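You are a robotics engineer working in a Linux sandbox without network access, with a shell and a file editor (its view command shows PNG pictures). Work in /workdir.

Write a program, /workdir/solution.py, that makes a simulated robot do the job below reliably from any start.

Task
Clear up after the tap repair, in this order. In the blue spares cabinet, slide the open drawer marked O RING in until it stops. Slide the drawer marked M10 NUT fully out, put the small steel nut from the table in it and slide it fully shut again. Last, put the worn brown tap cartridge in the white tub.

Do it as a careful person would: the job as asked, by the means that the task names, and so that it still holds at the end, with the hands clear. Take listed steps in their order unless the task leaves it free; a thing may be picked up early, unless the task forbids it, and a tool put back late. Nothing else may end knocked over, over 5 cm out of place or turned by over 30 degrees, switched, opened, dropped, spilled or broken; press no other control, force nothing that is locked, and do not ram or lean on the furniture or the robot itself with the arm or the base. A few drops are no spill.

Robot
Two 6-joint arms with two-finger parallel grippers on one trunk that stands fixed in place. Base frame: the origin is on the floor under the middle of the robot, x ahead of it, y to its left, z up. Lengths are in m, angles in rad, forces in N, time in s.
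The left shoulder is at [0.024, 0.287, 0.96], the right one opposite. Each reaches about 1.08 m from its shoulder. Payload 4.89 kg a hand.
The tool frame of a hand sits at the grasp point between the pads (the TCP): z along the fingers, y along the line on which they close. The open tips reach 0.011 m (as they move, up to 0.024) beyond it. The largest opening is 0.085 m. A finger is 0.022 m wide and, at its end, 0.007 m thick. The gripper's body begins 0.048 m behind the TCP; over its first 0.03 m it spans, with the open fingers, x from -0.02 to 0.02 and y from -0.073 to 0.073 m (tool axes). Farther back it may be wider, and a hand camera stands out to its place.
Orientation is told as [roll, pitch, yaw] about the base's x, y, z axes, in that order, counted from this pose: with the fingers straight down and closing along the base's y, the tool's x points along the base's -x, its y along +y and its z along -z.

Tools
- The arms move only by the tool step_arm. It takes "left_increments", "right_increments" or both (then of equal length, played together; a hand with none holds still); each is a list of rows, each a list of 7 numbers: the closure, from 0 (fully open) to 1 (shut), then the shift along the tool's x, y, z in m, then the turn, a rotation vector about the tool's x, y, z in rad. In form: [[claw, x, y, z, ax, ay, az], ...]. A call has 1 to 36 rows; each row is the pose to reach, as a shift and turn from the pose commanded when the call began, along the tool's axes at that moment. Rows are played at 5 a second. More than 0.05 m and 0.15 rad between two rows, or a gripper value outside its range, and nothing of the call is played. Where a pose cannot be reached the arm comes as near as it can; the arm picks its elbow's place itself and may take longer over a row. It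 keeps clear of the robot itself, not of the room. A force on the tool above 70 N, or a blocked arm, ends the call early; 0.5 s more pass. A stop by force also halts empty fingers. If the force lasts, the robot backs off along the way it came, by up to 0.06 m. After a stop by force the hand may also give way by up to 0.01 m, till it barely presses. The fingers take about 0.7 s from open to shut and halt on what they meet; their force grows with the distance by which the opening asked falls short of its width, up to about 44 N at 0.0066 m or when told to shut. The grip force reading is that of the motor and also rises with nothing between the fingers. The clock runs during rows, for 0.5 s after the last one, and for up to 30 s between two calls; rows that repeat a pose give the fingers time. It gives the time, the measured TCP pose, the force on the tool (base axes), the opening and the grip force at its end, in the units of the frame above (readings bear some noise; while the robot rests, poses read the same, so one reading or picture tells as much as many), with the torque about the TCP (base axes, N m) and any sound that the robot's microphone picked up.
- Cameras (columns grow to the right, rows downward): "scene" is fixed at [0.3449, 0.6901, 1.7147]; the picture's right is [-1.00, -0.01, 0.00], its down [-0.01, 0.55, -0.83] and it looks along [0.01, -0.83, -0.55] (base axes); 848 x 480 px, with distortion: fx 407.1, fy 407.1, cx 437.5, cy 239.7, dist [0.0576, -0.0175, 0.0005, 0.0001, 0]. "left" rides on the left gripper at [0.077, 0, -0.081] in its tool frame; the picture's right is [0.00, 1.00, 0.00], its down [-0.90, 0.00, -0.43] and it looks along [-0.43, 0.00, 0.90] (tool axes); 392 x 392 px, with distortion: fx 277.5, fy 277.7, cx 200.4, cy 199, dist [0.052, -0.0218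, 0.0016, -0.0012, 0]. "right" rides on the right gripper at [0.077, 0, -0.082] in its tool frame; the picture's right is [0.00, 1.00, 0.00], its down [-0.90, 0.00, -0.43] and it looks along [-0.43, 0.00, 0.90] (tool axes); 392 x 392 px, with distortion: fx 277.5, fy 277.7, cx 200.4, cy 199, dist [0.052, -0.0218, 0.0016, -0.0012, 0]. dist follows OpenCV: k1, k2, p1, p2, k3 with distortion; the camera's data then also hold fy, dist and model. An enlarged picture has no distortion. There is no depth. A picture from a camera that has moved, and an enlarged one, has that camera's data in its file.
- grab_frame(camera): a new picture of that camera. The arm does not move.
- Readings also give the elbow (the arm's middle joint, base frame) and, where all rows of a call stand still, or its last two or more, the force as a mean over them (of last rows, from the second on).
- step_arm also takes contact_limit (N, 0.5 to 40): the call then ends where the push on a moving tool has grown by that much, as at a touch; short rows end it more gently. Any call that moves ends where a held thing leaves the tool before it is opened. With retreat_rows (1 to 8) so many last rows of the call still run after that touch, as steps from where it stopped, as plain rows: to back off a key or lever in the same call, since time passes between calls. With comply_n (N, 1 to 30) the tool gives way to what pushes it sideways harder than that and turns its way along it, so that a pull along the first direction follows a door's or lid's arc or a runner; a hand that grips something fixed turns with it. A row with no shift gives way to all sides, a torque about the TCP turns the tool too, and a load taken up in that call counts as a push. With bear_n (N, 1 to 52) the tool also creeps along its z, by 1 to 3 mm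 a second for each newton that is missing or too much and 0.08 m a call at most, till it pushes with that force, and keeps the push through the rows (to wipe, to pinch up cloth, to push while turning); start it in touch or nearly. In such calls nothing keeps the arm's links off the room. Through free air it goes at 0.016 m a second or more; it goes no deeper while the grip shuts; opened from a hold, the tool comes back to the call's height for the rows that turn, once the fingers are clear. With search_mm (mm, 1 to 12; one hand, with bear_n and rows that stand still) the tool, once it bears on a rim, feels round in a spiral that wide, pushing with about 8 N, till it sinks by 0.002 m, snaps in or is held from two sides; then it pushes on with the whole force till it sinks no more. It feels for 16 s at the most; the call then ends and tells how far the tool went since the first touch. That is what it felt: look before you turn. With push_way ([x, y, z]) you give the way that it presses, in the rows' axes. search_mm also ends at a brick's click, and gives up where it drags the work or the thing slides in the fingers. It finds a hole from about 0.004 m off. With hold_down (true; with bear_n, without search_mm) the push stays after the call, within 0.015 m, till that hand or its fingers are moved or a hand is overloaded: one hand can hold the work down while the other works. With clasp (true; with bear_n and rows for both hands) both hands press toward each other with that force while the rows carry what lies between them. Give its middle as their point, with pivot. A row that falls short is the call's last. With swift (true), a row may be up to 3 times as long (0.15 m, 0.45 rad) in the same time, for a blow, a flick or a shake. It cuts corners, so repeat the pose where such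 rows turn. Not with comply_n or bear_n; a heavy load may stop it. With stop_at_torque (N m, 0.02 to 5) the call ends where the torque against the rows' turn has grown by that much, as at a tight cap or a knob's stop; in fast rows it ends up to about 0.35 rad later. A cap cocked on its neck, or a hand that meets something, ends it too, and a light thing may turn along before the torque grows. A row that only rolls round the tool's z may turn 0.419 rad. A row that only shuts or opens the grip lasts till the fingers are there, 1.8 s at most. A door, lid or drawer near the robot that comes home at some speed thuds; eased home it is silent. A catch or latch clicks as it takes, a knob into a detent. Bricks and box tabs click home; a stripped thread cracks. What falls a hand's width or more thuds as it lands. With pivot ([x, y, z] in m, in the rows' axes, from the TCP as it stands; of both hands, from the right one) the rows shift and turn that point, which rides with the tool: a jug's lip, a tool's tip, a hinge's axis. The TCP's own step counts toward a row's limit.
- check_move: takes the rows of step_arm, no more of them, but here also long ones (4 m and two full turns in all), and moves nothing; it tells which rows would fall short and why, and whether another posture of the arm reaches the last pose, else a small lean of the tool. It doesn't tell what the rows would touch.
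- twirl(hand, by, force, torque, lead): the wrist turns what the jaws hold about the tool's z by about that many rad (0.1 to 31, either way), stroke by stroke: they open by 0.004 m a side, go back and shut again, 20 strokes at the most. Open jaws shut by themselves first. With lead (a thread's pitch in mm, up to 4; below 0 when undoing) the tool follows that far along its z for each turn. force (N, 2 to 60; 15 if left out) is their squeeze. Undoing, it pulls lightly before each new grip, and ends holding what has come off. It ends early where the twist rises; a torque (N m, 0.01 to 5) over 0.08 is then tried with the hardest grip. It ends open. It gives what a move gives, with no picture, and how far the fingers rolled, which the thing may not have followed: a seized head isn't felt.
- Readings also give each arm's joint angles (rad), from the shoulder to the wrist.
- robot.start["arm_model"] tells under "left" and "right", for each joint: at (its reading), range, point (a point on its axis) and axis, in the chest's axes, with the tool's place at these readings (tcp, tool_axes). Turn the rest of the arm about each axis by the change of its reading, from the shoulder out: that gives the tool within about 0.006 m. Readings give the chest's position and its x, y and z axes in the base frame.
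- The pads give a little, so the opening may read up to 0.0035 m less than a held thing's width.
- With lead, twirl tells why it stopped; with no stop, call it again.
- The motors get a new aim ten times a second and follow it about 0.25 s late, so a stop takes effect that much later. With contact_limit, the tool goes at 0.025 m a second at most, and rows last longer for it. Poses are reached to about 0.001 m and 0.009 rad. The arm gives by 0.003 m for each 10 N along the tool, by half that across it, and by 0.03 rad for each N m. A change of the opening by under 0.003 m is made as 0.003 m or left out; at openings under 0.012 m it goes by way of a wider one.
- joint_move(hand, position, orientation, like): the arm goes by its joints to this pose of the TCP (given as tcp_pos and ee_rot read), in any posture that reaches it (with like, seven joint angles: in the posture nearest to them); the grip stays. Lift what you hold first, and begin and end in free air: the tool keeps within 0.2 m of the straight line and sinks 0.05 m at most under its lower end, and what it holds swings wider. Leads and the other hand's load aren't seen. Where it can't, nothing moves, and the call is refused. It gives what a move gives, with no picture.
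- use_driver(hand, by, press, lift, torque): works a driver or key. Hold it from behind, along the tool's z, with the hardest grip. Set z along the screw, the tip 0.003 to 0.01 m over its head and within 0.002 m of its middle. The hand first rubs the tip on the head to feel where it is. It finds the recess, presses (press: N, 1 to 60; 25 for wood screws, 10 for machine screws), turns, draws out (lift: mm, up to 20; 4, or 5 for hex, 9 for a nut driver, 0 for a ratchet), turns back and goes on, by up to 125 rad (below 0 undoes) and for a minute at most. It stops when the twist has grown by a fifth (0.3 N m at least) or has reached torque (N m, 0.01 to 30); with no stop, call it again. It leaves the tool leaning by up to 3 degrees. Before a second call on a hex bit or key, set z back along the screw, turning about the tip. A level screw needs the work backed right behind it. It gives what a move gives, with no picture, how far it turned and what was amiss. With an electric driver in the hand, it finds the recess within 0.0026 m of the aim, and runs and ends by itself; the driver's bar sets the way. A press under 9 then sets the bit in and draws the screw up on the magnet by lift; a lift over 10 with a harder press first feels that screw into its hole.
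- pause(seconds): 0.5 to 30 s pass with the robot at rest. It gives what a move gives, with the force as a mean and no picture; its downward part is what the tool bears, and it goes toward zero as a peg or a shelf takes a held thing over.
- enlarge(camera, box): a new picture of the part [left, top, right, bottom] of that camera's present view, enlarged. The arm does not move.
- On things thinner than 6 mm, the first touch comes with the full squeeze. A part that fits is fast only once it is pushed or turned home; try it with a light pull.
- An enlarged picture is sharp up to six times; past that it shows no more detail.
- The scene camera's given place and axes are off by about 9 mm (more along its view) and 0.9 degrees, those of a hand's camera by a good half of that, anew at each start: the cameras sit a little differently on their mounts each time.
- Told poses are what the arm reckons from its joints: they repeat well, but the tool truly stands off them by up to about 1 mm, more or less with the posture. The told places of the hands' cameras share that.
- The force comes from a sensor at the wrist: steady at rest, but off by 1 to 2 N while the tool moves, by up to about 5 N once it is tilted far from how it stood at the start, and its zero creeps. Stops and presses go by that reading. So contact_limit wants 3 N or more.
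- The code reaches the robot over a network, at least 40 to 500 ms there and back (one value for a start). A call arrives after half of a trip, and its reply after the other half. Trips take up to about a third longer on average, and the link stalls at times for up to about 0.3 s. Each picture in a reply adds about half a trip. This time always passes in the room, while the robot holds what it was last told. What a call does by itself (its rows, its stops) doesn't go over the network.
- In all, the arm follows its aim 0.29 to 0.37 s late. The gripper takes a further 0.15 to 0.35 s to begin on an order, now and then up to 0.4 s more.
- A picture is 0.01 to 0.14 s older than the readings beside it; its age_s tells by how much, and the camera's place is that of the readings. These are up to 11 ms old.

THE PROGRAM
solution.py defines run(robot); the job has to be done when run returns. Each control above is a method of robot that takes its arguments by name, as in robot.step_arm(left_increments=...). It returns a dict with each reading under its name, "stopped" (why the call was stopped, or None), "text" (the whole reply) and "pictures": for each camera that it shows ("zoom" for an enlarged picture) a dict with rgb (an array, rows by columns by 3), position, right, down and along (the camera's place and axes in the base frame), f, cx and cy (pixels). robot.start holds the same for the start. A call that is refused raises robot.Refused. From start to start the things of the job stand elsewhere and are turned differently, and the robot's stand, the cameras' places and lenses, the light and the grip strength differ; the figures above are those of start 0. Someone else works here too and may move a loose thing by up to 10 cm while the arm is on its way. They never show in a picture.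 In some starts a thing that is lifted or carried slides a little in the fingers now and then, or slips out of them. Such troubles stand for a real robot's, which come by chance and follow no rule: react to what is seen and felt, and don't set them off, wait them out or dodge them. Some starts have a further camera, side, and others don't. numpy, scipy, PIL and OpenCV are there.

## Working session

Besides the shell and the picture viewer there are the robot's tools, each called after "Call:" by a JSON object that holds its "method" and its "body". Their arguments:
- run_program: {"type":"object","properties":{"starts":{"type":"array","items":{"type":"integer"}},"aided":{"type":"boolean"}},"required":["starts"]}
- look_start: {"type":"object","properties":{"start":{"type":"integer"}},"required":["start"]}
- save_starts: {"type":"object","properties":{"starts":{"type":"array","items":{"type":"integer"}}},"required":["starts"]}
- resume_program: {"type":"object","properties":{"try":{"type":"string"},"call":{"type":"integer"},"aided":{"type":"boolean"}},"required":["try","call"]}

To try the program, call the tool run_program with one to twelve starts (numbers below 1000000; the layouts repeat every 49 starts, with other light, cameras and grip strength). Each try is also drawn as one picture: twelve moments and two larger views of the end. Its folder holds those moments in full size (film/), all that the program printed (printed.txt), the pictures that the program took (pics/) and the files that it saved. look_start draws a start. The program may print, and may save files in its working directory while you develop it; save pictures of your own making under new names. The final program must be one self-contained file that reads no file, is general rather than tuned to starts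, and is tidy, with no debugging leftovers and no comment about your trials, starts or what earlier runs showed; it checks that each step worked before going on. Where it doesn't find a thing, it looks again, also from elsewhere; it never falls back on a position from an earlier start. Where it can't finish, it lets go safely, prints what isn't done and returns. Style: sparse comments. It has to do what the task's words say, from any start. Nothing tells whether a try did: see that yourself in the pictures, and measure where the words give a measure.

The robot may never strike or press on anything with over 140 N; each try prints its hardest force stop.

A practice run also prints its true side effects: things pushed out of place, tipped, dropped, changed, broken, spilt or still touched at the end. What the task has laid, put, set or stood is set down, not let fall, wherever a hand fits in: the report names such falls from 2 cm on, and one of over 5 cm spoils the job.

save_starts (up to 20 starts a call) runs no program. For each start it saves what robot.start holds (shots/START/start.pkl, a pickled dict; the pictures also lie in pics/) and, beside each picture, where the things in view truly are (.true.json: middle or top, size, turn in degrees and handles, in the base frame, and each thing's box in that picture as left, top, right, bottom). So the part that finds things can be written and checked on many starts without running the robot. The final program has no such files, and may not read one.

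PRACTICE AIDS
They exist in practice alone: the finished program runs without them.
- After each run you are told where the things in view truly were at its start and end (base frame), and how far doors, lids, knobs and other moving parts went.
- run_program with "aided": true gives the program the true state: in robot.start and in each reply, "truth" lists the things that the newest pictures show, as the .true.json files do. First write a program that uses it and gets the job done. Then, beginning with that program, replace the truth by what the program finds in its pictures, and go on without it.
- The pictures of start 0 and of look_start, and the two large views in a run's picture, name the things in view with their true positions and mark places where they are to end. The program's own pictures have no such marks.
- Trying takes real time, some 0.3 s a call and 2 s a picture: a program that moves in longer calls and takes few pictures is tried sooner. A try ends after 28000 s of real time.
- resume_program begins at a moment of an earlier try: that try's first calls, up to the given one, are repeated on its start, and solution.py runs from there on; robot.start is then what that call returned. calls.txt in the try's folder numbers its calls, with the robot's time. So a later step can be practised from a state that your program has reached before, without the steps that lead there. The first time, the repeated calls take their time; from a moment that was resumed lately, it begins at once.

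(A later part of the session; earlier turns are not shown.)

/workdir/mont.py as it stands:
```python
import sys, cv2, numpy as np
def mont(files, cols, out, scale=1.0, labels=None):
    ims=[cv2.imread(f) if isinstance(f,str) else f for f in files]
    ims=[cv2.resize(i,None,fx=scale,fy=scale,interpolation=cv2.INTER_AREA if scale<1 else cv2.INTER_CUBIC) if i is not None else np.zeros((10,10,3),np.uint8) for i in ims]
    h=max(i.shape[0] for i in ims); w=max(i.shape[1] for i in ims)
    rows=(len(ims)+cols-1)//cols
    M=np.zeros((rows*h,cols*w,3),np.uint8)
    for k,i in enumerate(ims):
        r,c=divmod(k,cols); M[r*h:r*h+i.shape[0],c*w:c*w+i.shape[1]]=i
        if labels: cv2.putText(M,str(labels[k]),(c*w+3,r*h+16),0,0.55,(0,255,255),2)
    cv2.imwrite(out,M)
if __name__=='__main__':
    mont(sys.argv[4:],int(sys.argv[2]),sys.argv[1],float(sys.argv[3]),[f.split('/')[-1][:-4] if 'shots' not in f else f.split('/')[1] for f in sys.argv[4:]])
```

Call:
{"method": "run_program", "body": {"starts": [893041,804306,4373,449982,46057,798707,277750,307554,815052,624397]}}

```text
start 893041: the program ran to its end; ended at 227 s after 123 calls; force stops 0; side effects: none; picture: runs/024_start893041/film.png
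truly, at the start (base frame, m): O ring drawer middle [0.499, 0.15, 1.133], slid to 0.12 (shut 0.0, open 0.12); M10 nut drawer middle [0.619, 0.02, 1.224], slid to 0.0 (shut 0.0, open 0.12); steel nut middle [0.39, 0.102, 0.882], turned -54.0 degrees; worn tap cartridge middle [0.289, 0.055, 0.891], turned 3.0 degrees; food tub middle [0.333, -0.076, 0.912], turned -18.0 degrees; gland nut drawer middle [0.619, -0.11, 1.224], slid to 0.0 (shut 0.0, open 0.12); spray rose drawer middle [0.619, -0.11, 1.315], slid to 0.0 (shut 0.0, open 0.12); drain seal drawer middle [0.619, -0.11, 1.133], slid to 0.0 (shut 0.0, open 0.12); table foot drawer middle [0.619, -0.11, 1.406], slid to 0.0 (shut 0.0, open 0.12); wall plug drawer middle [0.619, 0.15, 1.406], slid to 0.0 (shut 0.0, open 0.12); 13 A fuse drawer middle [0.619, 0.28, 1.406], slid to 0.0 (shut 0.0, open 0.12); rinse jet middle [0.663, -0.007, 1.304], turned -84.0 degrees; wash jet drawer middle [0.619, 0.15, 1.315], slid to 0.0 (shut 0.0, open 0.12); rinse jet drawer middle [0.619, 0.02, 1.315], slid to 0.0 (shut 0.0, open 0.12); fibre washer drawer middle [0.619, 0.02, 1.133], slid to 0.0 (shut 0.0, open 0.12); cold cartridge drawer middle [0.619, 0.28, 1.315], slid to 0.0 (shut 0.0, open 0.12)
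truly, at the end (base frame, m): O ring drawer middle [0.619, 0.15, 1.133], slid to -0.0 (shut 0.0, open 0.12); M10 nut drawer middle [0.619, 0.02, 1.224], slid to -0.0 (shut 0.0, open 0.12); worn tap cartridge middle [0.33, -0.075, 0.895], turned 18.0 degrees; food tub middle [0.333, -0.076, 0.912], turned -18.0 degrees; M8 nut drawer middle [0.619, 0.15, 1.224], slid to 0.0 (shut 0.0, open 0.12); adjustable spanner middle [0.4, 0.3, 0.888], turned -96.0 degrees; wash jet drawer middle [0.619, 0.15, 1.315], slid to 0.0 (shut 0.0, open 0.12); hose washer drawer middle [0.619, 0.28, 1.133], slid to 0.0 (shut 0.0, open 0.12); M6 nut drawer middle [0.619, 0.28, 1.224], slid to 0.0 (shut 0.0, open 0.12); fibre washer drawer middle [0.619, 0.02, 1.133], slid to 0.0 (shut 0.0, open 0.12); cold cartridge drawer middle [0.619, 0.28, 1.315], slid to 0.0 (shut 0.0, open 0.12); rinse jet drawer middle [0.619, 0.02, 1.315], slid to 0.0 (shut 0.0, open 0.12); cold tap cartridge middle [0.635, 0.251, 1.306], turned 0.0 degrees; cross screwdriver middle [0.29, 0.37, 0.895], turned -82.0 degrees; wash jet middle [0.665, 0.122, 1.304], turned -117.0 degrees; wall plug drawer middle [0.619, 0.15, 1.406], slid to 0.0 (shut 0.0, open 0.12)
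truly, parts that move: O ring drawer slides from 0 (shut) to 120 (open) mm: 120 at the start, -0 to 120 on the way, -0 at the end; M10 nut drawer slides from 0 (shut) to 120 (open) mm: 0 at the start, 0 to 120 on the way, -0 at the end; gland nut drawer slides from 0 (shut) to 120 (open) mm: 0 at the start, 0 to 0 on the way, 0 at the end; spray rose drawer slides from 0 (shut) to 120 (open) mm: 0 at the start, 0 to 0 on the way, 0 at the end; drain seal drawer slides from 0 (shut) to 120 (open) mm: 0 at the start, 0 to 0 on the way, 0 at the end; table foot drawer slides from 0 (shut) to 120 (open) mm: 0 at the start, 0 to 0 on the way, 0 at the end; wall plug drawer slides from 0 (shut) to 120 (open) mm: 0 at the start, 0 to 0 on the way, 0 at the end; 13 A fuse drawer slides from 0 (shut) to 120 (open) mm: 0 at the start, 0 to 0 on the way, 0 at the end

start 804306: the program ran to its end; ended at 269 s after 136 calls; force stops 0; side effects: none; picture: runs/024_start804306/film.png
truly, at the start (base frame, m): O ring drawer middle [0.499, 0.2, 1.133], slid to 0.12 (shut 0.0, open 0.12); M10 nut drawer middle [0.619, 0.07, 1.224], slid to 0.0 (shut 0.0, open 0.12); steel nut middle [0.442, 0.083, 0.882], turned 126.0 degrees; worn tap cartridge middle [0.266, 0.064, 0.891], turned 19.0 degrees; food tub middle [0.39, -0.06, 0.912], turned -90.0 degrees; gland nut drawer middle [0.619, -0.06, 1.224], slid to 0.0 (shut 0.0, open 0.12); spray rose drawer middle [0.619, -0.06, 1.315], slid to 0.0 (shut 0.0, open 0.12); drain seal drawer middle [0.619, -0.06, 1.133], slid to 0.0 (shut 0.0, open 0.12); table foot drawer middle [0.619, -0.06, 1.406], slid to 0.0 (shut 0.0, open 0.12); wall plug drawer middle [0.619, 0.2, 1.406], slid to 0.0 (shut 0.0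, open 0.12); 13 A fuse drawer middle [0.619, 0.33, 1.406], slid to 0.0 (shut 0.0, open 0.12); wash jet drawer middle [0.619, 0.2, 1.315], slid to 0.0 (shut 0.0, open 0.12); rack clip drawer middle [0.619, 0.07, 1.406], slid to 0.0 (shut 0.0, open 0.12); M10 nut middle [0.665, 0.043, 1.207], turned -120.0 degrees; cold cartridge drawer middle [0.619, 0.33, 1.315], slid to 0.0 (shut 0.0, open 0.12); 13 A fuse middle [0.664, 0.297, 1.389], turned -84.0 degrees
truly, at the end (base frame, m): O ring drawer middle [0.619, 0.2, 1.133], slid to -0.0 (shut 0.0, open 0.12); M10 nut drawer middle [0.619, 0.07, 1.224], slid to -0.0 (shut 0.0, open 0.12); worn tap cartridge middle [0.385, -0.06, 0.895], turned 5.0 degrees; food tub middle [0.39, -0.06, 0.912], turned -90.0 degrees; M8 nut drawer middle [0.619, 0.2, 1.224], slid to 0.0 (shut 0.0, open 0.12); fibre washer drawer middle [0.619, 0.07, 1.133], slid to 0.0 (shut 0.0, open 0.12); wash jet drawer middle [0.619, 0.2, 1.315], slid to 0.0 (shut 0.0, open 0.12); rinse jet drawer middle [0.619, 0.07, 1.315], slid to 0.0 (shut 0.0, open 0.12); M6 nut middle [0.617, 0.329, 1.206], turned -77.0 degrees; adjustable spanner middle [0.4, 0.35, 0.888], turned -96.0 degrees; M6 nut drawer middle [0.619, 0.33, 1.224], slid to 0.0 (shut 0.0, open 0.12); hose washer drawer middle [0.619, 0.33, 1.133], slid to 0.0 (shut 0.0, open 0.12); gland nut drawer middle [0.619, -0.06, 1.224], slid to 0.0 (shut 0.0, open 0.12); drain seal drawer middle [0.619, -0.06, 1.133], slid to 0.0 (shut 0.0, open 0.12); cold cartridge drawer middle [0.619, 0.33, 1.315], slid to 0.0 (shut 0.0, open 0.12); cold tap cartridge middle [0.635, 0.301, 1.306], turned 0.0 degrees
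truly, parts that move: O ring drawer slides from 0 (shut) to 120 (open) mm: 120 at the start, -0 to 120 on the way, -0 at the end; M10 nut drawer slides from 0 (shut) to 120 (open) mm: 0 at the start, 0 to 120 on the way, -0 at the end; gland nut drawer slides from 0 (shut) to 120 (open) mm: 0 at the start, 0 to 0 on the way, 0 at the end; spray rose drawer slides from 0 (shut) to 120 (open) mm: 0 at the start, 0 to 0 on the way, 0 at the end; drain seal drawer slides from 0 (shut) to 120 (open) mm: 0 at the start, 0 to 0 on the way, 0 at the end; table foot drawer slides from 0 (shut) to 120 (open) mm: 0 at the start, 0 to 0 on the way, 0 at the end; wall plug drawer slides from 0 (shut) to 120 (open) mm: 0 at the start, 0 to 0 on the way, 0 at the end; 13 A fuse drawer slides from 0 (shut) to 120 (open) mm: 0 at the start, 0 to 0 on the way, 0 at the end

start 4373: the program ran to its end; ended at 210 s after 102 calls; force stops 0; side effects: none; picture: runs/024_start4373/film.png
truly, at the start (base frame, m): O ring drawer middle [0.549, 0.2, 1.133], slid to 0.12 (shut 0.0, open 0.12); M10 nut drawer middle [0.669, 0.07, 1.224], slid to 0.0 (shut 0.0, open 0.12); steel nut middle [0.379, 0.073, 0.882], turned 76.0 degrees; worn tap cartridge middle [0.419, 0.173, 0.891], turned 98.0 degrees; food tub middle [0.341, -0.048, 0.912], turned 1.0 degrees; gland nut drawer middle [0.669, -0.06, 1.224], slid to 0.0 (shut 0.0, open 0.12); spray rose drawer middle [0.669, -0.06, 1.315], slid to 0.0 (shut 0.0, open 0.12); drain seal drawer middle [0.669, -0.06, 1.133], slid to 0.0 (shut 0.0, open 0.12); table foot drawer middle [0.669, -0.06, 1.406], slid to 0.0 (shut 0.0, open 0.12); wall plug drawer middle [0.669, 0.2, 1.406], slid to 0.0 (shut 0.0, open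 0.12); rack clip drawer middle [0.669, 0.07, 1.406], slid to 0.0 (shut 0.0, open 0.12); 13 A fuse drawer middle [0.669, 0.33, 1.406], slid to 0.0 (shut 0.0, open 0.12); wash jet drawer middle [0.669, 0.2, 1.315], slid to 0.0 (shut 0.0, open 0.12); M10 nut middle [0.715, 0.043, 1.207], turned -120.0 degrees; rinse jet drawer middle [0.669, 0.07, 1.315], slid to 0.0 (shut 0.0, open 0.12); cold cartridge drawer middle [0.669, 0.33, 1.315], slid to 0.0 (shut 0.0, open 0.12)
truly, at the end (base frame, m): O ring drawer middle [0.669, 0.2, 1.133], slid to -0.0 (shut 0.0, open 0.12); M10 nut drawer middle [0.669, 0.07, 1.224], slid to -0.0 (shut 0.0, open 0.12); steel nut middle [0.689, 0.069, 1.206], turned 157.0 degrees; worn tap cartridge middle [0.34, -0.046, 0.895], turned 100.0 degrees; food tub middle [0.341, -0.048, 0.912], turned 1.0 degrees; M8 nut drawer middle [0.669, 0.2, 1.224], slid to 0.0 (shut 0.0, open 0.12); fibre washer drawer middle [0.669, 0.07, 1.133], slid to 0.0 (shut 0.0, open 0.12); wash jet drawer middle [0.669, 0.2, 1.315], slid to 0.0 (shut 0.0, open 0.12); rinse jet drawer middle [0.669, 0.07, 1.315], slid to 0.0 (shut 0.0, open 0.12); adjustable spanner middle [0.45, 0.35, 0.888], turned -96.0 degrees; O ring seal middle [0.712, 0.17, 1.114], turned -121.0 degrees; M6 nut drawer middle [0.669, 0.33, 1.224], slid to 0.0 (shut 0.0, open 0.12); O ring seal middle [0.715, 0.198, 1.114], turned -136.0 degrees; O ring seal middle [0.715, 0.227, 1.114], turned -8.0 degrees; gland nut drawer middle [0.669, -0.06, 1.224], slid to 0.0 (shut 0.0, open 0.12); drain seal drawer middle [0.669, -0.06, 1.133], slid to 0.0 (shut 0.0, open 0.12)
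truly, parts that move: O ring drawer slides from 0 (shut) to 120 (open) mm: 120 at the start, -0 to 120 on the way, -0 at the end; M10 nut drawer slides from 0 (shut) to 120 (open) mm: 0 at the start, 0 to 120 on the way, -0 at the end; gland nut drawer slides from 0 (shut) to 120 (open) mm: 0 at the start, 0 to 0 on the way, 0 at the end; spray rose drawer slides from 0 (shut) to 120 (open) mm: 0 at the start, 0 to 0 on the way, 0 at the end; drain seal drawer slides from 0 (shut) to 120 (open) mm: 0 at the start, 0 to 0 on the way, 0 at the end; table foot drawer slides from 0 (shut) to 120 (open) mm: 0 at the start, 0 to 0 on the way, 0 at the end; wall plug drawer slides from 0 (shut) to 120 (open) mm: 0 at the start, 0 to 0 on the way, 0 at the end; rack clip drawer slides from 0 (shut) to 120 (open) mm: 0 at the start, 0 to 0 on the way, 0 at the end

start 449982: the program ran to its end; ended at 258 s after 128 calls; force stops 0; side effects: none; picture: runs/024_start449982/film.png
truly, at the start (base frame, m): O ring drawer middle [0.449, 0.15, 1.133], slid to 0.12 (shut 0.0, open 0.12); M10 nut drawer middle [0.569, 0.02, 1.224], slid to 0.0 (shut 0.0, open 0.12); worn tap cartridge middle [0.206, 0.137, 0.891], turned 40.0 degrees; food tub middle [0.34, -0.059, 0.912], turned 95.0 degrees; gland nut drawer middle [0.569, -0.11, 1.224], slid to 0.0 (shut 0.0, open 0.12); spray rose drawer middle [0.569, -0.11, 1.315], slid to 0.0 (shut 0.0, open 0.12); drain seal drawer middle [0.569, -0.11, 1.133], slid to 0.0 (shut 0.0, open 0.12); table foot drawer middle [0.569, -0.11, 1.406], slid to 0.0 (shut 0.0, open 0.12); wall plug drawer middle [0.569, 0.15, 1.406], slid to 0.0 (shut 0.0, open 0.12); 13 A fuse drawer middle [0.569, 0.28, 1.406],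 slid to 0.0 (shut 0.0, open 0.12); table foot middle [0.616, -0.079, 1.397], turned -90.0 degrees; wash jet drawer middle [0.569, 0.15, 1.315], slid to 0.0 (shut 0.0, open 0.12); cold cartridge drawer middle [0.569, 0.28, 1.315], slid to 0.0 (shut 0.0, open 0.12); cold tap cartridge middle [0.585, 0.251, 1.306], turned 0.0 degrees; rack clip drawer middle [0.569, 0.02, 1.406], slid to 0.0 (shut 0.0, open 0.12); rinse jet drawer middle [0.569, 0.02, 1.315], slid to 0.0 (shut 0.0, open 0.12)
truly, at the end (base frame, m): O ring drawer middle [0.569, 0.15, 1.133], slid to -0.0 (shut 0.0, open 0.12); M10 nut drawer middle [0.569, 0.02, 1.224], slid to -0.0 (shut 0.0, open 0.12); worn tap cartridge middle [0.337, -0.059, 0.895], turned 10.0 degrees; food tub middle [0.34, -0.059, 0.912], turned 94.0 degrees; O ring seal middle [0.566, 0.15, 1.114], turned -141.0 degrees; M8 nut drawer middle [0.569, 0.15, 1.224], slid to 0.0 (shut 0.0, open 0.12); adjustable spanner middle [0.35, 0.3, 0.888], turned -96.0 degrees; hose washer drawer middle [0.569, 0.28, 1.133], slid to 0.0 (shut 0.0, open 0.12); M6 nut drawer middle [0.569, 0.28, 1.224], slid to 0.0 (shut 0.0, open 0.12); wash jet drawer middle [0.569, 0.15, 1.315], slid to 0.0 (shut 0.0, open 0.12); fibre washer drawer middle [0.569, 0.02, 1.133], slid to 0.0 (shut 0.0, open 0.12); O ring seal middle [0.612, 0.12, 1.114], turned -121.0 degrees; O ring seal middle [0.615, 0.148, 1.114], turned -136.0 degrees; cold cartridge drawer middle [0.569, 0.28, 1.315], slid to 0.0 (shut 0.0, open 0.12); rinse jet drawer middle [0.569, 0.02, 1.315], slid to 0.0 (shut 0.0, open 0.12); cross screwdriver middle [0.24, 0.37, 0.895], turned -82.0 degrees
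truly, parts that move: O ring drawer slides from 0 (shut) to 120 (open) mm: 120 at the start, -0 to 120 on the way, -0 at the end; M10 nut drawer slides from 0 (shut) to 120 (open) mm: 0 at the start, 0 to 120 on the way, -0 at the end; gland nut drawer slides from 0 (shut) to 120 (open) mm: 0 at the start, 0 to 0 on the way, 0 at the end; spray rose drawer slides from 0 (shut) to 120 (open) mm: 0 at the start, 0 to 0 on the way, 0 at the end; drain seal drawer slides from 0 (shut) to 120 (open) mm: 0 at the start, 0 to 0 on the way, 0 at the end; table foot drawer slides from 0 (shut) to 120 (open) mm: 0 at the start, 0 to 0 on the way, 0 at the end; wall plug drawer slides from 0 (shut) to 120 (open) mm: 0 at the start, 0 to 0 on the way, 0 at the end; 13 A fuse drawer slides from 0 (shut) to 120 (open) mm: 0 at the start, 0 to 0 on the way, 0 at the end
Trying again: the fingers didn't close on the nut

start 46057: the program ran to its end; ended at 209 s after 121 calls; force stops 0; side effects: none; picture: runs/024_start46057/film.png
truly, at the start (base frame, m): O ring drawer middle [0.549, 0.15, 1.133], slid to 0.12 (shut 0.0, open 0.12); M10 nut drawer middle [0.669, 0.02, 1.224], slid to 0.0 (shut 0.0, open 0.12); steel nut middle [0.459, 0.157, 0.882], turned 75.0 degrees; worn tap cartridge middle [0.365, 0.069, 0.891], turned 13.0 degrees; food tub middle [0.377, -0.084, 0.912], turned 59.0 degrees; table foot drawer middle [0.669, -0.11, 1.406], slid to 0.0 (shut 0.0, open 0.12); wall plug drawer middle [0.669, 0.15, 1.406], slid to 0.0 (shut 0.0, open 0.12); spray rose drawer middle [0.669, -0.11, 1.315], slid to 0.0 (shut 0.0, open 0.12); rack clip drawer middle [0.669, 0.02, 1.406], slid to 0.0 (shut 0.0, open 0.12); 13 A fuse drawer middle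 [0.669, 0.28, 1.406], slid to 0.0 (shut 0.0, open 0.12); wash jet drawer middle [0.669, 0.15, 1.315], slid to 0.0 (shut 0.0, open 0.12); rinse jet drawer middle [0.669, 0.02, 1.315], slid to 0.0 (shut 0.0, open 0.12); cold cartridge drawer middle [0.669, 0.28, 1.315], slid to 0.0 (shut 0.0, open 0.12); cold tap cartridge middle [0.685, 0.251, 1.306], turned 0.0 degrees; gland nut drawer middle [0.669, -0.11, 1.224], slid to 0.0 (shut 0.0, open 0.12); 5 A fuse drawer middle [0.669, 0.41, 1.406], slid to 0.0 (shut 0.0, open 0.12)
truly, at the end (base frame, m): O ring drawer middle [0.669, 0.15, 1.133], slid to -0.0 (shut 0.0, open 0.12); M10 nut drawer middle [0.669, 0.02, 1.224], slid to -0.0 (shut 0.0, open 0.12); steel nut middle [0.689, 0.021, 1.206], turned 99.0 degrees; worn tap cartridge middle [0.377, -0.084, 0.895], turned -42.0 degrees; food tub middle [0.377, -0.084, 0.912], turned 59.0 degrees; M8 nut drawer middle [0.669, 0.15, 1.224], slid to 0.0 (shut 0.0, open 0.12); O ring seal middle [0.666, 0.15, 1.114], turned -141.0 degrees; adjustable spanner middle [0.45, 0.3, 0.888], turned -96.0 degrees; wash jet drawer middle [0.669, 0.15, 1.315], slid to 0.0 (shut 0.0, open 0.12); M6 nut drawer middle [0.669, 0.28, 1.224], slid to 0.0 (shut 0.0, open 0.12); hose washer drawer middle [0.669, 0.28, 1.133], slid to 0.0 (shut 0.0, open 0.12); fibre washer drawer middle [0.669, 0.02, 1.133], slid to 0.0 (shut 0.0, open 0.12); O ring seal middle [0.712, 0.12, 1.114], turned -121.0 degrees; O ring seal middle [0.715, 0.148, 1.114], turned -136.0 degrees; cold cartridge drawer middle [0.669, 0.28, 1.315], slid to 0.0 (shut 0.0, open 0.12); rinse jet drawer middle [0.669, 0.02, 1.315], slid to 0.0 (shut 0.0, open 0.12)
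truly, parts that move: O ring drawer slides from 0 (shut) to 120 (open) mm: 120 at the start, -0 to 120 on the way, -0 at the end; M10 nut drawer slides from 0 (shut) to 120 (open) mm: 0 at the start, 0 to 120 on the way, -0 at the end; table foot drawer slides from 0 (shut) to 120 (open) mm: 0 at the start, 0 to 0 on the way, 0 at the end; wall plug drawer slides from 0 (shut) to 120 (open) mm: 0 at the start, 0 to 0 on the way, 0 at the end; spray rose drawer slides from 0 (shut) to 120 (open) mm: 0 at the start, 0 to 0 on the way, 0 at the end; rack clip drawer slides from 0 (shut) to 120 (open) mm: 0 at the start, 0 to 0 on the way, 0 at the end; 13 A fuse drawer slides from 0 (shut) to 120 (open) mm: 0 at the start, 0 to 0 on the way, 0 at the end; wash jet drawer slides from 0 (shut) to 120 (open) mm: 0 at the start, 0 to 0 on the way, 0 at the end
Trying again: the fingers didn't close on the cartridge

start 798707: the program ran to its end; ended at 219 s after 101 calls; force stops 0; side effects: none; picture: runs/024_start798707/film.png
truly, at the start (base frame, m): O ring drawer middle [0.499, 0.15, 1.133], slid to 0.12 (shut 0.0, open 0.12); M10 nut drawer middle [0.619, 0.02, 1.224], slid to 0.0 (shut 0.0, open 0.12); steel nut middle [0.294, 0.091, 0.882], turned -151.0 degrees; worn tap cartridge middle [0.392, 0.113, 0.891], turned -177.0 degrees; food tub middle [0.371, -0.102, 0.912], turned 37.0 degrees; gland nut drawer middle [0.619, -0.11, 1.224], slid to 0.0 (shut 0.0, open 0.12); spray rose drawer middle [0.619, -0.11, 1.315], slid to 0.0 (shut 0.0, open 0.12); drain seal drawer middle [0.619, -0.11, 1.133], slid to 0.0 (shut 0.0, open 0.12); table foot drawer middle [0.619, -0.11, 1.406], slid to 0.0 (shut 0.0, open 0.12); wall plug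 drawer middle [0.619, 0.15, 1.406], slid to 0.0 (shut 0.0, open 0.12); 13 A fuse drawer middle [0.619, 0.28, 1.406], slid to 0.0 (shut 0.0, open 0.12); rinse jet drawer middle [0.619, 0.02, 1.315], slid to 0.0 (shut 0.0, open 0.12); wash jet drawer middle [0.619, 0.15, 1.315], slid to 0.0 (shut 0.0, open 0.12); fibre washer drawer middle [0.619, 0.02, 1.133], slid to 0.0 (shut 0.0, open 0.12); cold cartridge drawer middle [0.619, 0.28, 1.315], slid to 0.0 (shut 0.0, open 0.12); rack clip drawer middle [0.619, 0.02, 1.406], slid to 0.0 (shut 0.0, open 0.12)
truly, at the end (base frame, m): O ring drawer middle [0.619, 0.15, 1.133], slid to -0.0 (shut 0.0, open 0.12); M10 nut drawer middle [0.619, 0.02, 1.224], slid to -0.0 (shut 0.0, open 0.12); worn tap cartridge middle [0.37, -0.102, 0.895], turned 169.0 degrees; food tub middle [0.371, -0.102, 0.912], turned 37.0 degrees; M8 nut drawer middle [0.619, 0.15, 1.224], slid to 0.0 (shut 0.0, open 0.12); adjustable spanner middle [0.4, 0.3, 0.888], turned -96.0 degrees; hose washer drawer middle [0.619, 0.28, 1.133], slid to 0.0 (shut 0.0, open 0.12); fibre washer drawer middle [0.619, 0.02, 1.133], slid to 0.0 (shut 0.0, open 0.12); wash jet drawer middle [0.619, 0.15, 1.315], slid to 0.0 (shut 0.0, open 0.12); M6 nut drawer middle [0.619, 0.28, 1.224], slid to 0.0 (shut 0.0, open 0.12); cold cartridge drawer middle [0.619, 0.28, 1.315], slid to 0.0 (shut 0.0, open 0.12); rinse jet drawer middle [0.619, 0.02, 1.315], slid to 0.0 (shut 0.0, open 0.12); cross screwdriver middle [0.29, 0.37, 0.895], turned -82.0 degrees; wall plug drawer middle [0.619, 0.15, 1.406], slid to 0.0 (shut 0.0, open 0.12); 13 A fuse drawer middle [0.619, 0.28, 1.406], slid to 0.0 (shut 0.0, open 0.12); rack clip drawer middle [0.619, 0.02, 1.406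], slid to 0.0 (shut 0.0, open 0.12)
truly, parts that move: O ring drawer slides from 0 (shut) to 120 (open) mm: 120 at the start, -0 to 120 on the way, -0 at the end; M10 nut drawer slides from 0 (shut) to 120 (open) mm: 0 at the start, 0 to 120 on the way, -0 at the end; gland nut drawer slides from 0 (shut) to 120 (open) mm: 0 at the start, 0 to 0 on the way, 0 at the end; spray rose drawer slides from 0 (shut) to 120 (open) mm: 0 at the start, 0 to 0 on the way, 0 at the end; drain seal drawer slides from 0 (shut) to 120 (open) mm: 0 at the start, 0 to 0 on the way, 0 at the end; table foot drawer slides from 0 (shut) to 120 (open) mm: 0 at the start, 0 to 0 on the way, 0 at the end; wall plug drawer slides from 0 (shut) to 120 (open) mm: 0 at the start, 0 to 0 on the way, 0 at the end; 13 A fuse drawer slides from 0 (shut) to 120 (open) mm: 0 at the start, 0 to 0 on the way, 0 at the end

start 277750: the program ran to its end; ended at 234 s after 101 calls; force stops 0; side effects: none; picture: runs/024_start277750/film.png
truly, at the start (base frame, m): O ring drawer middle [0.449, 0.15, 1.133], slid to 0.12 (shut 0.0, open 0.12); M10 nut drawer middle [0.569, 0.02, 1.224], slid to 0.0 (shut 0.0, open 0.12); steel nut middle [0.193, 0.037, 0.882], turned 177.0 degrees; worn tap cartridge middle [0.256, 0.206, 0.891], turned 37.0 degrees; food tub middle [0.312, -0.062, 0.912], turned -3.0 degrees; gland nut drawer middle [0.569, -0.11, 1.224], slid to 0.0 (shut 0.0, open 0.12); spray rose drawer middle [0.569, -0.11, 1.315], slid to 0.0 (shut 0.0, open 0.12); drain seal drawer middle [0.569, -0.11, 1.133], slid to 0.0 (shut 0.0, open 0.12); drain seal middle [0.568, -0.109, 1.114], turned -60.0 degrees; table foot drawer middle [0.569, -0.11, 1.406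], slid to 0.0 (shut 0.0, open 0.12); 13 A fuse drawer middle [0.569, 0.28, 1.406], slid to 0.0 (shut 0.0, open 0.12); wall plug drawer middle [0.569, 0.15, 1.406], slid to 0.0 (shut 0.0, open 0.12); cold cartridge drawer middle [0.569, 0.28, 1.315], slid to 0.0 (shut 0.0, open 0.12); wash jet drawer middle [0.569, 0.15, 1.315], slid to 0.0 (shut 0.0, open 0.12); rinse jet drawer middle [0.569, 0.02, 1.315], slid to 0.0 (shut 0.0, open 0.12); 5 A fuse drawer middle [0.569, 0.41, 1.406], slid to 0.0 (shut 0.0, open 0.12)
truly, at the end (base frame, m): O ring drawer middle [0.569, 0.15, 1.133], slid to -0.0 (shut 0.0, open 0.12); M10 nut drawer middle [0.569, 0.02, 1.224], slid to -0.0 (shut 0.0, open 0.12); steel nut middle [0.589, 0.019, 1.206], turned -167.0 degrees; worn tap cartridge middle [0.31, -0.061, 0.895], turned 36.0 degrees; food tub middle [0.312, -0.062, 0.912], turned -3.0 degrees; M8 nut drawer middle [0.569, 0.15, 1.224], slid to 0.0 (shut 0.0, open 0.12); adjustable spanner middle [0.35, 0.3, 0.888], turned -96.0 degrees; wash jet drawer middle [0.569, 0.15, 1.315], slid to 0.0 (shut 0.0, open 0.12); fibre washer drawer middle [0.569, 0.02, 1.133], slid to 0.0 (shut 0.0, open 0.12); M6 nut drawer middle [0.569, 0.28, 1.224], slid to 0.0 (shut 0.0, open 0.12); hose washer drawer middle [0.569, 0.28, 1.133], slid to 0.0 (shut 0.0, open 0.12); rinse jet drawer middle [0.569, 0.02, 1.315], slid to 0.0 (shut 0.0, open 0.12); cold cartridge drawer middle [0.569, 0.28, 1.315], slid to 0.0 (shut 0.0, open 0.12); cross screwdriver middle [0.24, 0.37, 0.895], turned -82.0 degrees; table foot drawer middle [0.569, -0.11, 1.406], slid to 0.0 (shut 0.0, open 0.12); wall plug drawer middle [0.569, 0.15, 1.406], slid to 0.0 (shut 0.0, open 0.12)
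truly, parts that move: O ring drawer slides from 0 (shut) to 120 (open) mm: 120 at the start, -0 to 120 on the way, -0 at the end; M10 nut drawer slides from 0 (shut) to 120 (open) mm: 0 at the start, 0 to 120 on the way, -0 at the end; gland nut drawer slides from 0 (shut) to 120 (open) mm: 0 at the start, 0 to 0 on the way, 0 at the end; spray rose drawer slides from 0 (shut) to 120 (open) mm: 0 at the start, 0 to 0 on the way, 0 at the end; drain seal drawer slides from 0 (shut) to 120 (open) mm: 0 at the start, 0 to 0 on the way, 0 at the end; table foot drawer slides from 0 (shut) to 120 (open) mm: 0 at the start, 0 to 0 on the way, 0 at the end; 13 A fuse drawer slides from 0 (shut) to 120 (open) mm: 0 at the start, 0 to 0 on the way, 0 at the end; wall plug drawer slides from 0 (shut) to 120 (open) mm: 0 at the start, 0 to 0 on the way, 0 at the end

start 307554: the program ran to its end; ended at 266 s after 121 calls; force stops 0; side effects: none; picture: runs/024_start307554/film.png
truly, at the start (base frame, m): O ring drawer middle [0.449, 0.15, 1.133], slid to 0.12 (shut 0.0, open 0.12); M10 nut drawer middle [0.569, 0.02, 1.224], slid to 0.0 (shut 0.0, open 0.12); steel nut middle [0.293, 0.182, 0.882], turned -4.0 degrees; worn tap cartridge middle [0.218, 0.07, 0.891], turned -47.0 degrees; food tub middle [0.28, -0.1, 0.912], turned -52.0 degrees; gland nut drawer middle [0.569, -0.11, 1.224], slid to 0.0 (shut 0.0, open 0.12); spray rose drawer middle [0.569, -0.11, 1.315], slid to 0.0 (shut 0.0, open 0.12); drain seal drawer middle [0.569, -0.11, 1.133], slid to 0.0 (shut 0.0, open 0.12); table foot drawer middle [0.569, -0.11, 1.406], slid to 0.0 (shut 0.0, open 0.12); 13 A fuse drawer middle [0.569, 0.28, 1.406], slid to 0.0 (shut 0.0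, open 0.12); wall plug drawer middle [0.569, 0.15, 1.406], slid to 0.0 (shut 0.0, open 0.12); cold cartridge drawer middle [0.569, 0.28, 1.315], slid to 0.0 (shut 0.0, open 0.12); wash jet drawer middle [0.569, 0.15, 1.315], slid to 0.0 (shut 0.0, open 0.12); rinse jet drawer middle [0.569, 0.02, 1.315], slid to 0.0 (shut 0.0, open 0.12); 5 A fuse drawer middle [0.569, 0.41, 1.406], slid to 0.0 (shut 0.0, open 0.12); fibre washer drawer middle [0.569, 0.02, 1.133], slid to 0.0 (shut 0.0, open 0.12)
truly, at the end (base frame, m): O ring drawer middle [0.569, 0.15, 1.133], slid to -0.0 (shut 0.0, open 0.12); M10 nut drawer middle [0.569, 0.02, 1.224], slid to -0.0 (shut 0.0, open 0.12); worn tap cartridge middle [0.277, -0.101, 0.895], turned -3.0 degrees; food tub middle [0.28, -0.1, 0.912], turned -52.0 degrees; M8 nut drawer middle [0.569, 0.15, 1.224], slid to 0.0 (shut 0.0, open 0.12); adjustable spanner middle [0.35, 0.3, 0.888], turned -96.0 degrees; wash jet drawer middle [0.569, 0.15, 1.315], slid to 0.0 (shut 0.0, open 0.12); M6 nut drawer middle [0.569, 0.28, 1.224], slid to 0.0 (shut 0.0, open 0.12); fibre washer drawer middle [0.569, 0.02, 1.133], slid to 0.0 (shut 0.0, open 0.12); hose washer drawer middle [0.569, 0.28, 1.133], slid to 0.0 (shut 0.0, open 0.12); rinse jet drawer middle [0.569, 0.02, 1.315], slid to 0.0 (shut 0.0, open 0.12); cold cartridge drawer middle [0.569, 0.28, 1.315], slid to 0.0 (shut 0.0, open 0.12); cross screwdriver middle [0.24, 0.37, 0.895], turned -82.0 degrees; table foot drawer middle [0.569, -0.11, 1.406], slid to 0.0 (shut 0.0, open 0.12); wall plug drawer middle [0.569, 0.15, 1.406], slid to 0.0 (shut 0.0, open 0.12); spray rose drawer middle [0.569, -0.11, 1.315], slid to 0.0 (shut 0.0, open 0.12)
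truly, parts that move: O ring drawer slides from 0 (shut) to 120 (open) mm: 120 at the start, -0 to 120 on the way, -0 at the end; M10 nut drawer slides from 0 (shut) to 120 (open) mm: 0 at the start, 0 to 120 on the way, -0 at the end; gland nut drawer slides from 0 (shut) to 120 (open) mm: 0 at the start, 0 to 0 on the way, 0 at the end; spray rose drawer slides from 0 (shut) to 120 (open) mm: 0 at the start, 0 to 0 on the way, 0 at the end; drain seal drawer slides from 0 (shut) to 120 (open) mm: 0 at the start, 0 to 0 on the way, 0 at the end; table foot drawer slides from 0 (shut) to 120 (open) mm: 0 at the start, 0 to 0 on the way, 0 at the end; 13 A fuse drawer slides from 0 (shut) to 120 (open) mm: 0 at the start, 0 to 0 on the way, 0 at the end; wall plug drawer slides from 0 (shut) to 120 (open) mm: 0 at the start, 0 to 0 on the way, 0 at the end
Trying again: the fingers didn't close on the nut

start 815052: the program ran to its end; ended at 209 s after 101 calls; force stops 0; side effects: none; picture: runs/024_start815052/film.png
truly, at the start (base frame, m): O ring drawer middle [0.499, 0.15, 1.133], slid to 0.12 (shut 0.0, open 0.12); M10 nut drawer middle [0.619, 0.02, 1.224], slid to 0.0 (shut 0.0, open 0.12); worn tap cartridge middle [0.265, 0.225, 0.891], turned 13.0 degrees; food tub middle [0.305, -0.082, 0.912], turned -174.0 degrees; gland nut drawer middle [0.619, -0.11, 1.224], slid to 0.0 (shut 0.0, open 0.12); spray rose drawer middle [0.619, -0.11, 1.315], slid to 0.0 (shut 0.0, open 0.12); drain seal drawer middle [0.619, -0.11, 1.133], slid to 0.0 (shut 0.0, open 0.12); table foot drawer middle [0.619, -0.11, 1.406], slid to 0.0 (shut 0.0, open 0.12); wall plug drawer middle [0.619, 0.15, 1.406], slid to 0.0 (shut 0.0, open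 0.12); 13 A fuse drawer middle [0.619, 0.28, 1.406], slid to 0.0 (shut 0.0, open 0.12); rinse jet drawer middle [0.619, 0.02, 1.315], slid to 0.0 (shut 0.0, open 0.12); fibre washer drawer middle [0.619, 0.02, 1.133], slid to 0.0 (shut 0.0, open 0.12); wash jet drawer middle [0.619, 0.15, 1.315], slid to 0.0 (shut 0.0, open 0.12); cold cartridge drawer middle [0.619, 0.28, 1.315], slid to 0.0 (shut 0.0, open 0.12); rack clip drawer middle [0.619, 0.02, 1.406], slid to 0.0 (shut 0.0, open 0.12); 5 A fuse drawer middle [0.619, 0.41, 1.406], slid to 0.0 (shut 0.0, open 0.12)
truly, at the end (base frame, m): O ring drawer middle [0.619, 0.15, 1.133], slid to 0.0 (shut 0.0, open 0.12); M10 nut drawer middle [0.619, 0.02, 1.224], slid to -0.0 (shut 0.0, open 0.12); worn tap cartridge middle [0.304, -0.083, 0.895], turned 44.0 degrees; food tub middle [0.305, -0.082, 0.912], turned -174.0 degrees; M8 nut drawer middle [0.619, 0.15, 1.224], slid to 0.0 (shut 0.0, open 0.12); adjustable spanner middle [0.4, 0.3, 0.888], turned -96.0 degrees; wash jet drawer middle [0.619, 0.15, 1.315], slid to 0.0 (shut 0.0, open 0.12); fibre washer drawer middle [0.619, 0.02, 1.133], slid to 0.0 (shut 0.0, open 0.12); M6 nut drawer middle [0.619, 0.28, 1.224], slid to 0.0 (shut 0.0, open 0.12); hose washer drawer middle [0.619, 0.28, 1.133], slid to 0.0 (shut 0.0, open 0.12); rinse jet drawer middle [0.619, 0.02, 1.315], slid to 0.0 (shut 0.0, open 0.12); cold cartridge drawer middle [0.619, 0.28, 1.315], slid to 0.0 (shut 0.0, open 0.12); cross screwdriver middle [0.29, 0.37, 0.895], turned -82.0 degrees; wall plug drawer middle [0.619, 0.15, 1.406], slid to 0.0 (shut 0.0, open 0.12); rack clip drawer middle [0.619, 0.02, 1.406], slid to 0.0 (shut 0.0, open 0.12); 13 A fuse drawer middle [0.619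, 0.28, 1.406], slid to 0.0 (shut 0.0, open 0.12)
truly, parts that move: O ring drawer slides from 0 (shut) to 120 (open) mm: 120 at the start, -0 to 120 on the way, 0 at the end; M10 nut drawer slides from 0 (shut) to 120 (open) mm: 0 at the start, 0 to 120 on the way, -0 at the end; gland nut drawer slides from 0 (shut) to 120 (open) mm: 0 at the start, 0 to 0 on the way, 0 at the end; spray rose drawer slides from 0 (shut) to 120 (open) mm: 0 at the start, 0 to 0 on the way, 0 at the end; drain seal drawer slides from 0 (shut) to 120 (open) mm: 0 at the start, 0 to 0 on the way, 0 at the end; table foot drawer slides from 0 (shut) to 120 (open) mm: 0 at the start, 0 to 0 on the way, 0 at the end; wall plug drawer slides from 0 (shut) to 120 (open) mm: 0 at the start, 0 to 0 on the way, 0 at the end; 13 A fuse drawer slides from 0 (shut) to 120 (open) mm: 0 at the start, 0 to 0 on the way, 0 at the end

start 624397: the program ran to its end; ended at 195 s after 101 calls; force stops 0; side effects: none; picture: runs/024_start624397/film.png
truly, at the start (base frame, m): O ring drawer middle [0.499, 0.15, 1.133], slid to 0.12 (shut 0.0, open 0.12); M10 nut drawer middle [0.619, 0.02, 1.224], slid to 0.0 (shut 0.0, open 0.12); steel nut middle [0.317, 0.203, 0.882], turned -169.0 degrees; worn tap cartridge middle [0.261, 0.122, 0.891], turned -19.0 degrees; food tub middle [0.311, -0.036, 0.912], turned 81.0 degrees; gland nut drawer middle [0.619, -0.11, 1.224], slid to 0.0 (shut 0.0, open 0.12); spray rose drawer middle [0.619, -0.11, 1.315], slid to 0.0 (shut 0.0, open 0.12); drain seal drawer middle [0.619, -0.11, 1.133], slid to 0.0 (shut 0.0, open 0.12); table foot drawer middle [0.619, -0.11, 1.406], slid to 0.0 (shut 0.0, open 0.12); wall plug drawer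 middle [0.619, 0.15, 1.406], slid to 0.0 (shut 0.0, open 0.12); table foot middle [0.666, -0.079, 1.397], turned -90.0 degrees; 13 A fuse drawer middle [0.619, 0.28, 1.406], slid to 0.0 (shut 0.0, open 0.12); rinse jet drawer middle [0.619, 0.02, 1.315], slid to 0.0 (shut 0.0, open 0.12); wash jet drawer middle [0.619, 0.15, 1.315], slid to 0.0 (shut 0.0, open 0.12); fibre washer drawer middle [0.619, 0.02, 1.133], slid to 0.0 (shut 0.0, open 0.12); cold cartridge drawer middle [0.619, 0.28, 1.315], slid to 0.0 (shut 0.0, open 0.12)
truly, at the end (base frame, m): O ring drawer middle [0.619, 0.15, 1.133], slid to -0.0 (shut 0.0, open 0.12); M10 nut drawer middle [0.619, 0.02, 1.224], slid to -0.0 (shut 0.0, open 0.12); steel nut middle [0.641, 0.021, 1.206], turned -88.0 degrees; worn tap cartridge middle [0.308, -0.034, 0.895], turned -20.0 degrees; food tub middle [0.311, -0.036, 0.912], turned 81.0 degrees; M8 nut drawer middle [0.619, 0.15, 1.224], slid to 0.0 (shut 0.0, open 0.12); O ring seal middle [0.616, 0.15, 1.114], turned -141.0 degrees; adjustable spanner middle [0.4, 0.3, 0.888], turned -96.0 degrees; wash jet drawer middle [0.619, 0.15, 1.315], slid to 0.0 (shut 0.0, open 0.12); M6 nut drawer middle [0.619, 0.28, 1.224], slid to 0.0 (shut 0.0, open 0.12); fibre washer drawer middle [0.619, 0.02, 1.133], slid to 0.0 (shut 0.0, open 0.12); hose washer drawer middle [0.619, 0.28, 1.133], slid to 0.0 (shut 0.0, open 0.12); O ring seal middle [0.662, 0.12, 1.114], turned -121.0 degrees; O ring seal middle [0.665, 0.148, 1.114], turned -136.0 degrees; rinse jet drawer middle [0.619, 0.02, 1.315], slid to 0.0 (shut 0.0, open 0.12); cold cartridge drawer middle [0.619, 0.28, 1.315], slid to 0.0 (shut 0.0, open 0.12)
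truly, parts that move: O ring drawer slides from 0 (shut) to 120 (open) mm: 120 at the start, -0 to 120 on the way, -0 at the end; M10 nut drawer slides from 0 (shut) to 120 (open) mm: 0 at the start, 0 to 120 on the way, -0 at the end; gland nut drawer slides from 0 (shut) to 120 (open) mm: 0 at the start, 0 to 0 on the way, 0 at the end; spray rose drawer slides from 0 (shut) to 120 (open) mm: 0 at the start, 0 to 0 on the way, 0 at the end; drain seal drawer slides from 0 (shut) to 120 (open) mm: 0 at the start, 0 to 0 on the way, 0 at the end; table foot drawer slides from 0 (shut) to 120 (open) mm: 0 at the start, 0 to 0 on the way, 0 at the end; wall plug drawer slides from 0 (shut) to 120 (open) mm: 0 at the start, 0 to 0 on the way, 0 at the end; 13 A fuse drawer slides from 0 (shut) to 120 (open) mm: 0 at the start, 0 to 0 on the way, 0 at the end
```

```bash
cd /workdir && md5sum solution.py && wc -l solution.py && cat chk.py | head -60 && python3 chk.py 024; ls
```

```text
e9434d2d2cbbbc5a93ecc3bdbe73d1cb  solution.py
1044 solution.py
import sys, glob, json, cv2, numpy as np
from mont import mont
ims=[];lab=[]
for d in sorted(glob.glob(f'runs/{sys.argv[1]}_*')):
    fs=[f for f in sorted(glob.glob(d+'/pics/*_left.json')) if int(f.split('/')[-1][:3])>20 and json.load(open(f))['position'][2]>1.33]
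    im=cv2.imread(fs[-1][:-4]+'png')[20:290,0:290]
    ims.append((255*(im/255.)**0.6).astype(np.uint8)); lab.append(d.split('start')[1])
mont(ims,4,'v/a.png',1.1,lab)
build.sh
cal006.pkl
chk.py
kin.py
labels.npz
lg.sh
lib.py
mont.py
near.py
pics
runs
shots
show.py
solution.py
src
src_bak1
start0
summ.py
t1.py
t10.py
t11.py
t12.py
t13.py
t2.py
t20.py
t21.py
t3.py
t4.py
t5.py
t6.py
t7.py
t8.py
t9.py
util.py
v
vw.py
```

View /workdir/v/a.png

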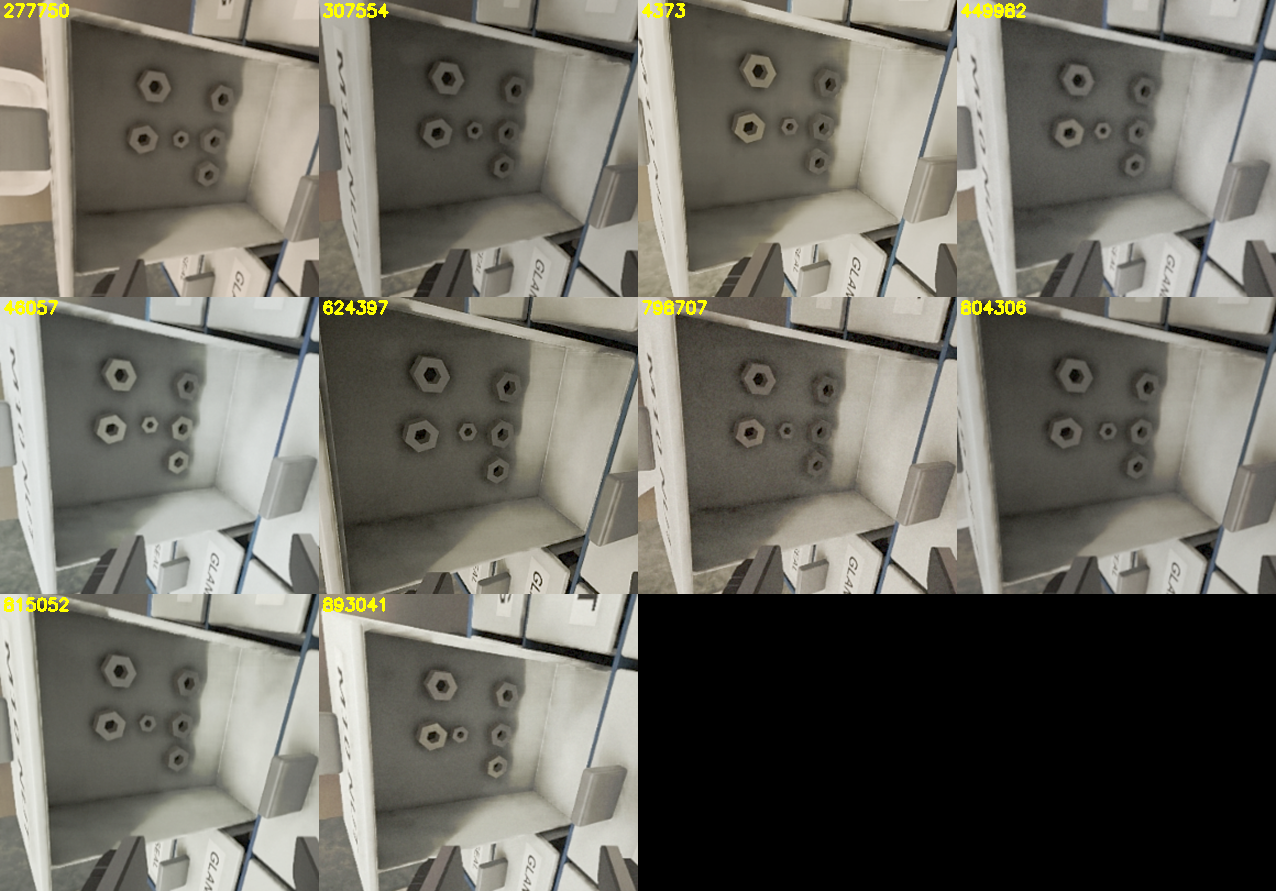

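```bash
cd /workdir && ls -d runs/024_* && for d in runs/024_*; do echo "== $d"; cat $d/printed.txt; done; grep -n "open(\|pickle\|imwrite\|imread\|truth\|np.load" solution.py
```

```text
runs/024_start277750
runs/024_start307554
runs/024_start4373
runs/024_start449982
runs/024_start46057
runs/024_start624397
runs/024_start798707
runs/024_start804306
runs/024_start815052
runs/024_start893041
== runs/024_start277750
== runs/024_start307554
Trying again: the fingers didn't close on the nut
== runs/024_start4373
== runs/024_start449982
Trying again: the fingers didn't close on the nut
== runs/024_start46057
Trying again: the fingers didn't close on the cartridge
== runs/024_start624397
== runs/024_start798707
== runs/024_start804306
== runs/024_start815052
== runs/024_start893041
```

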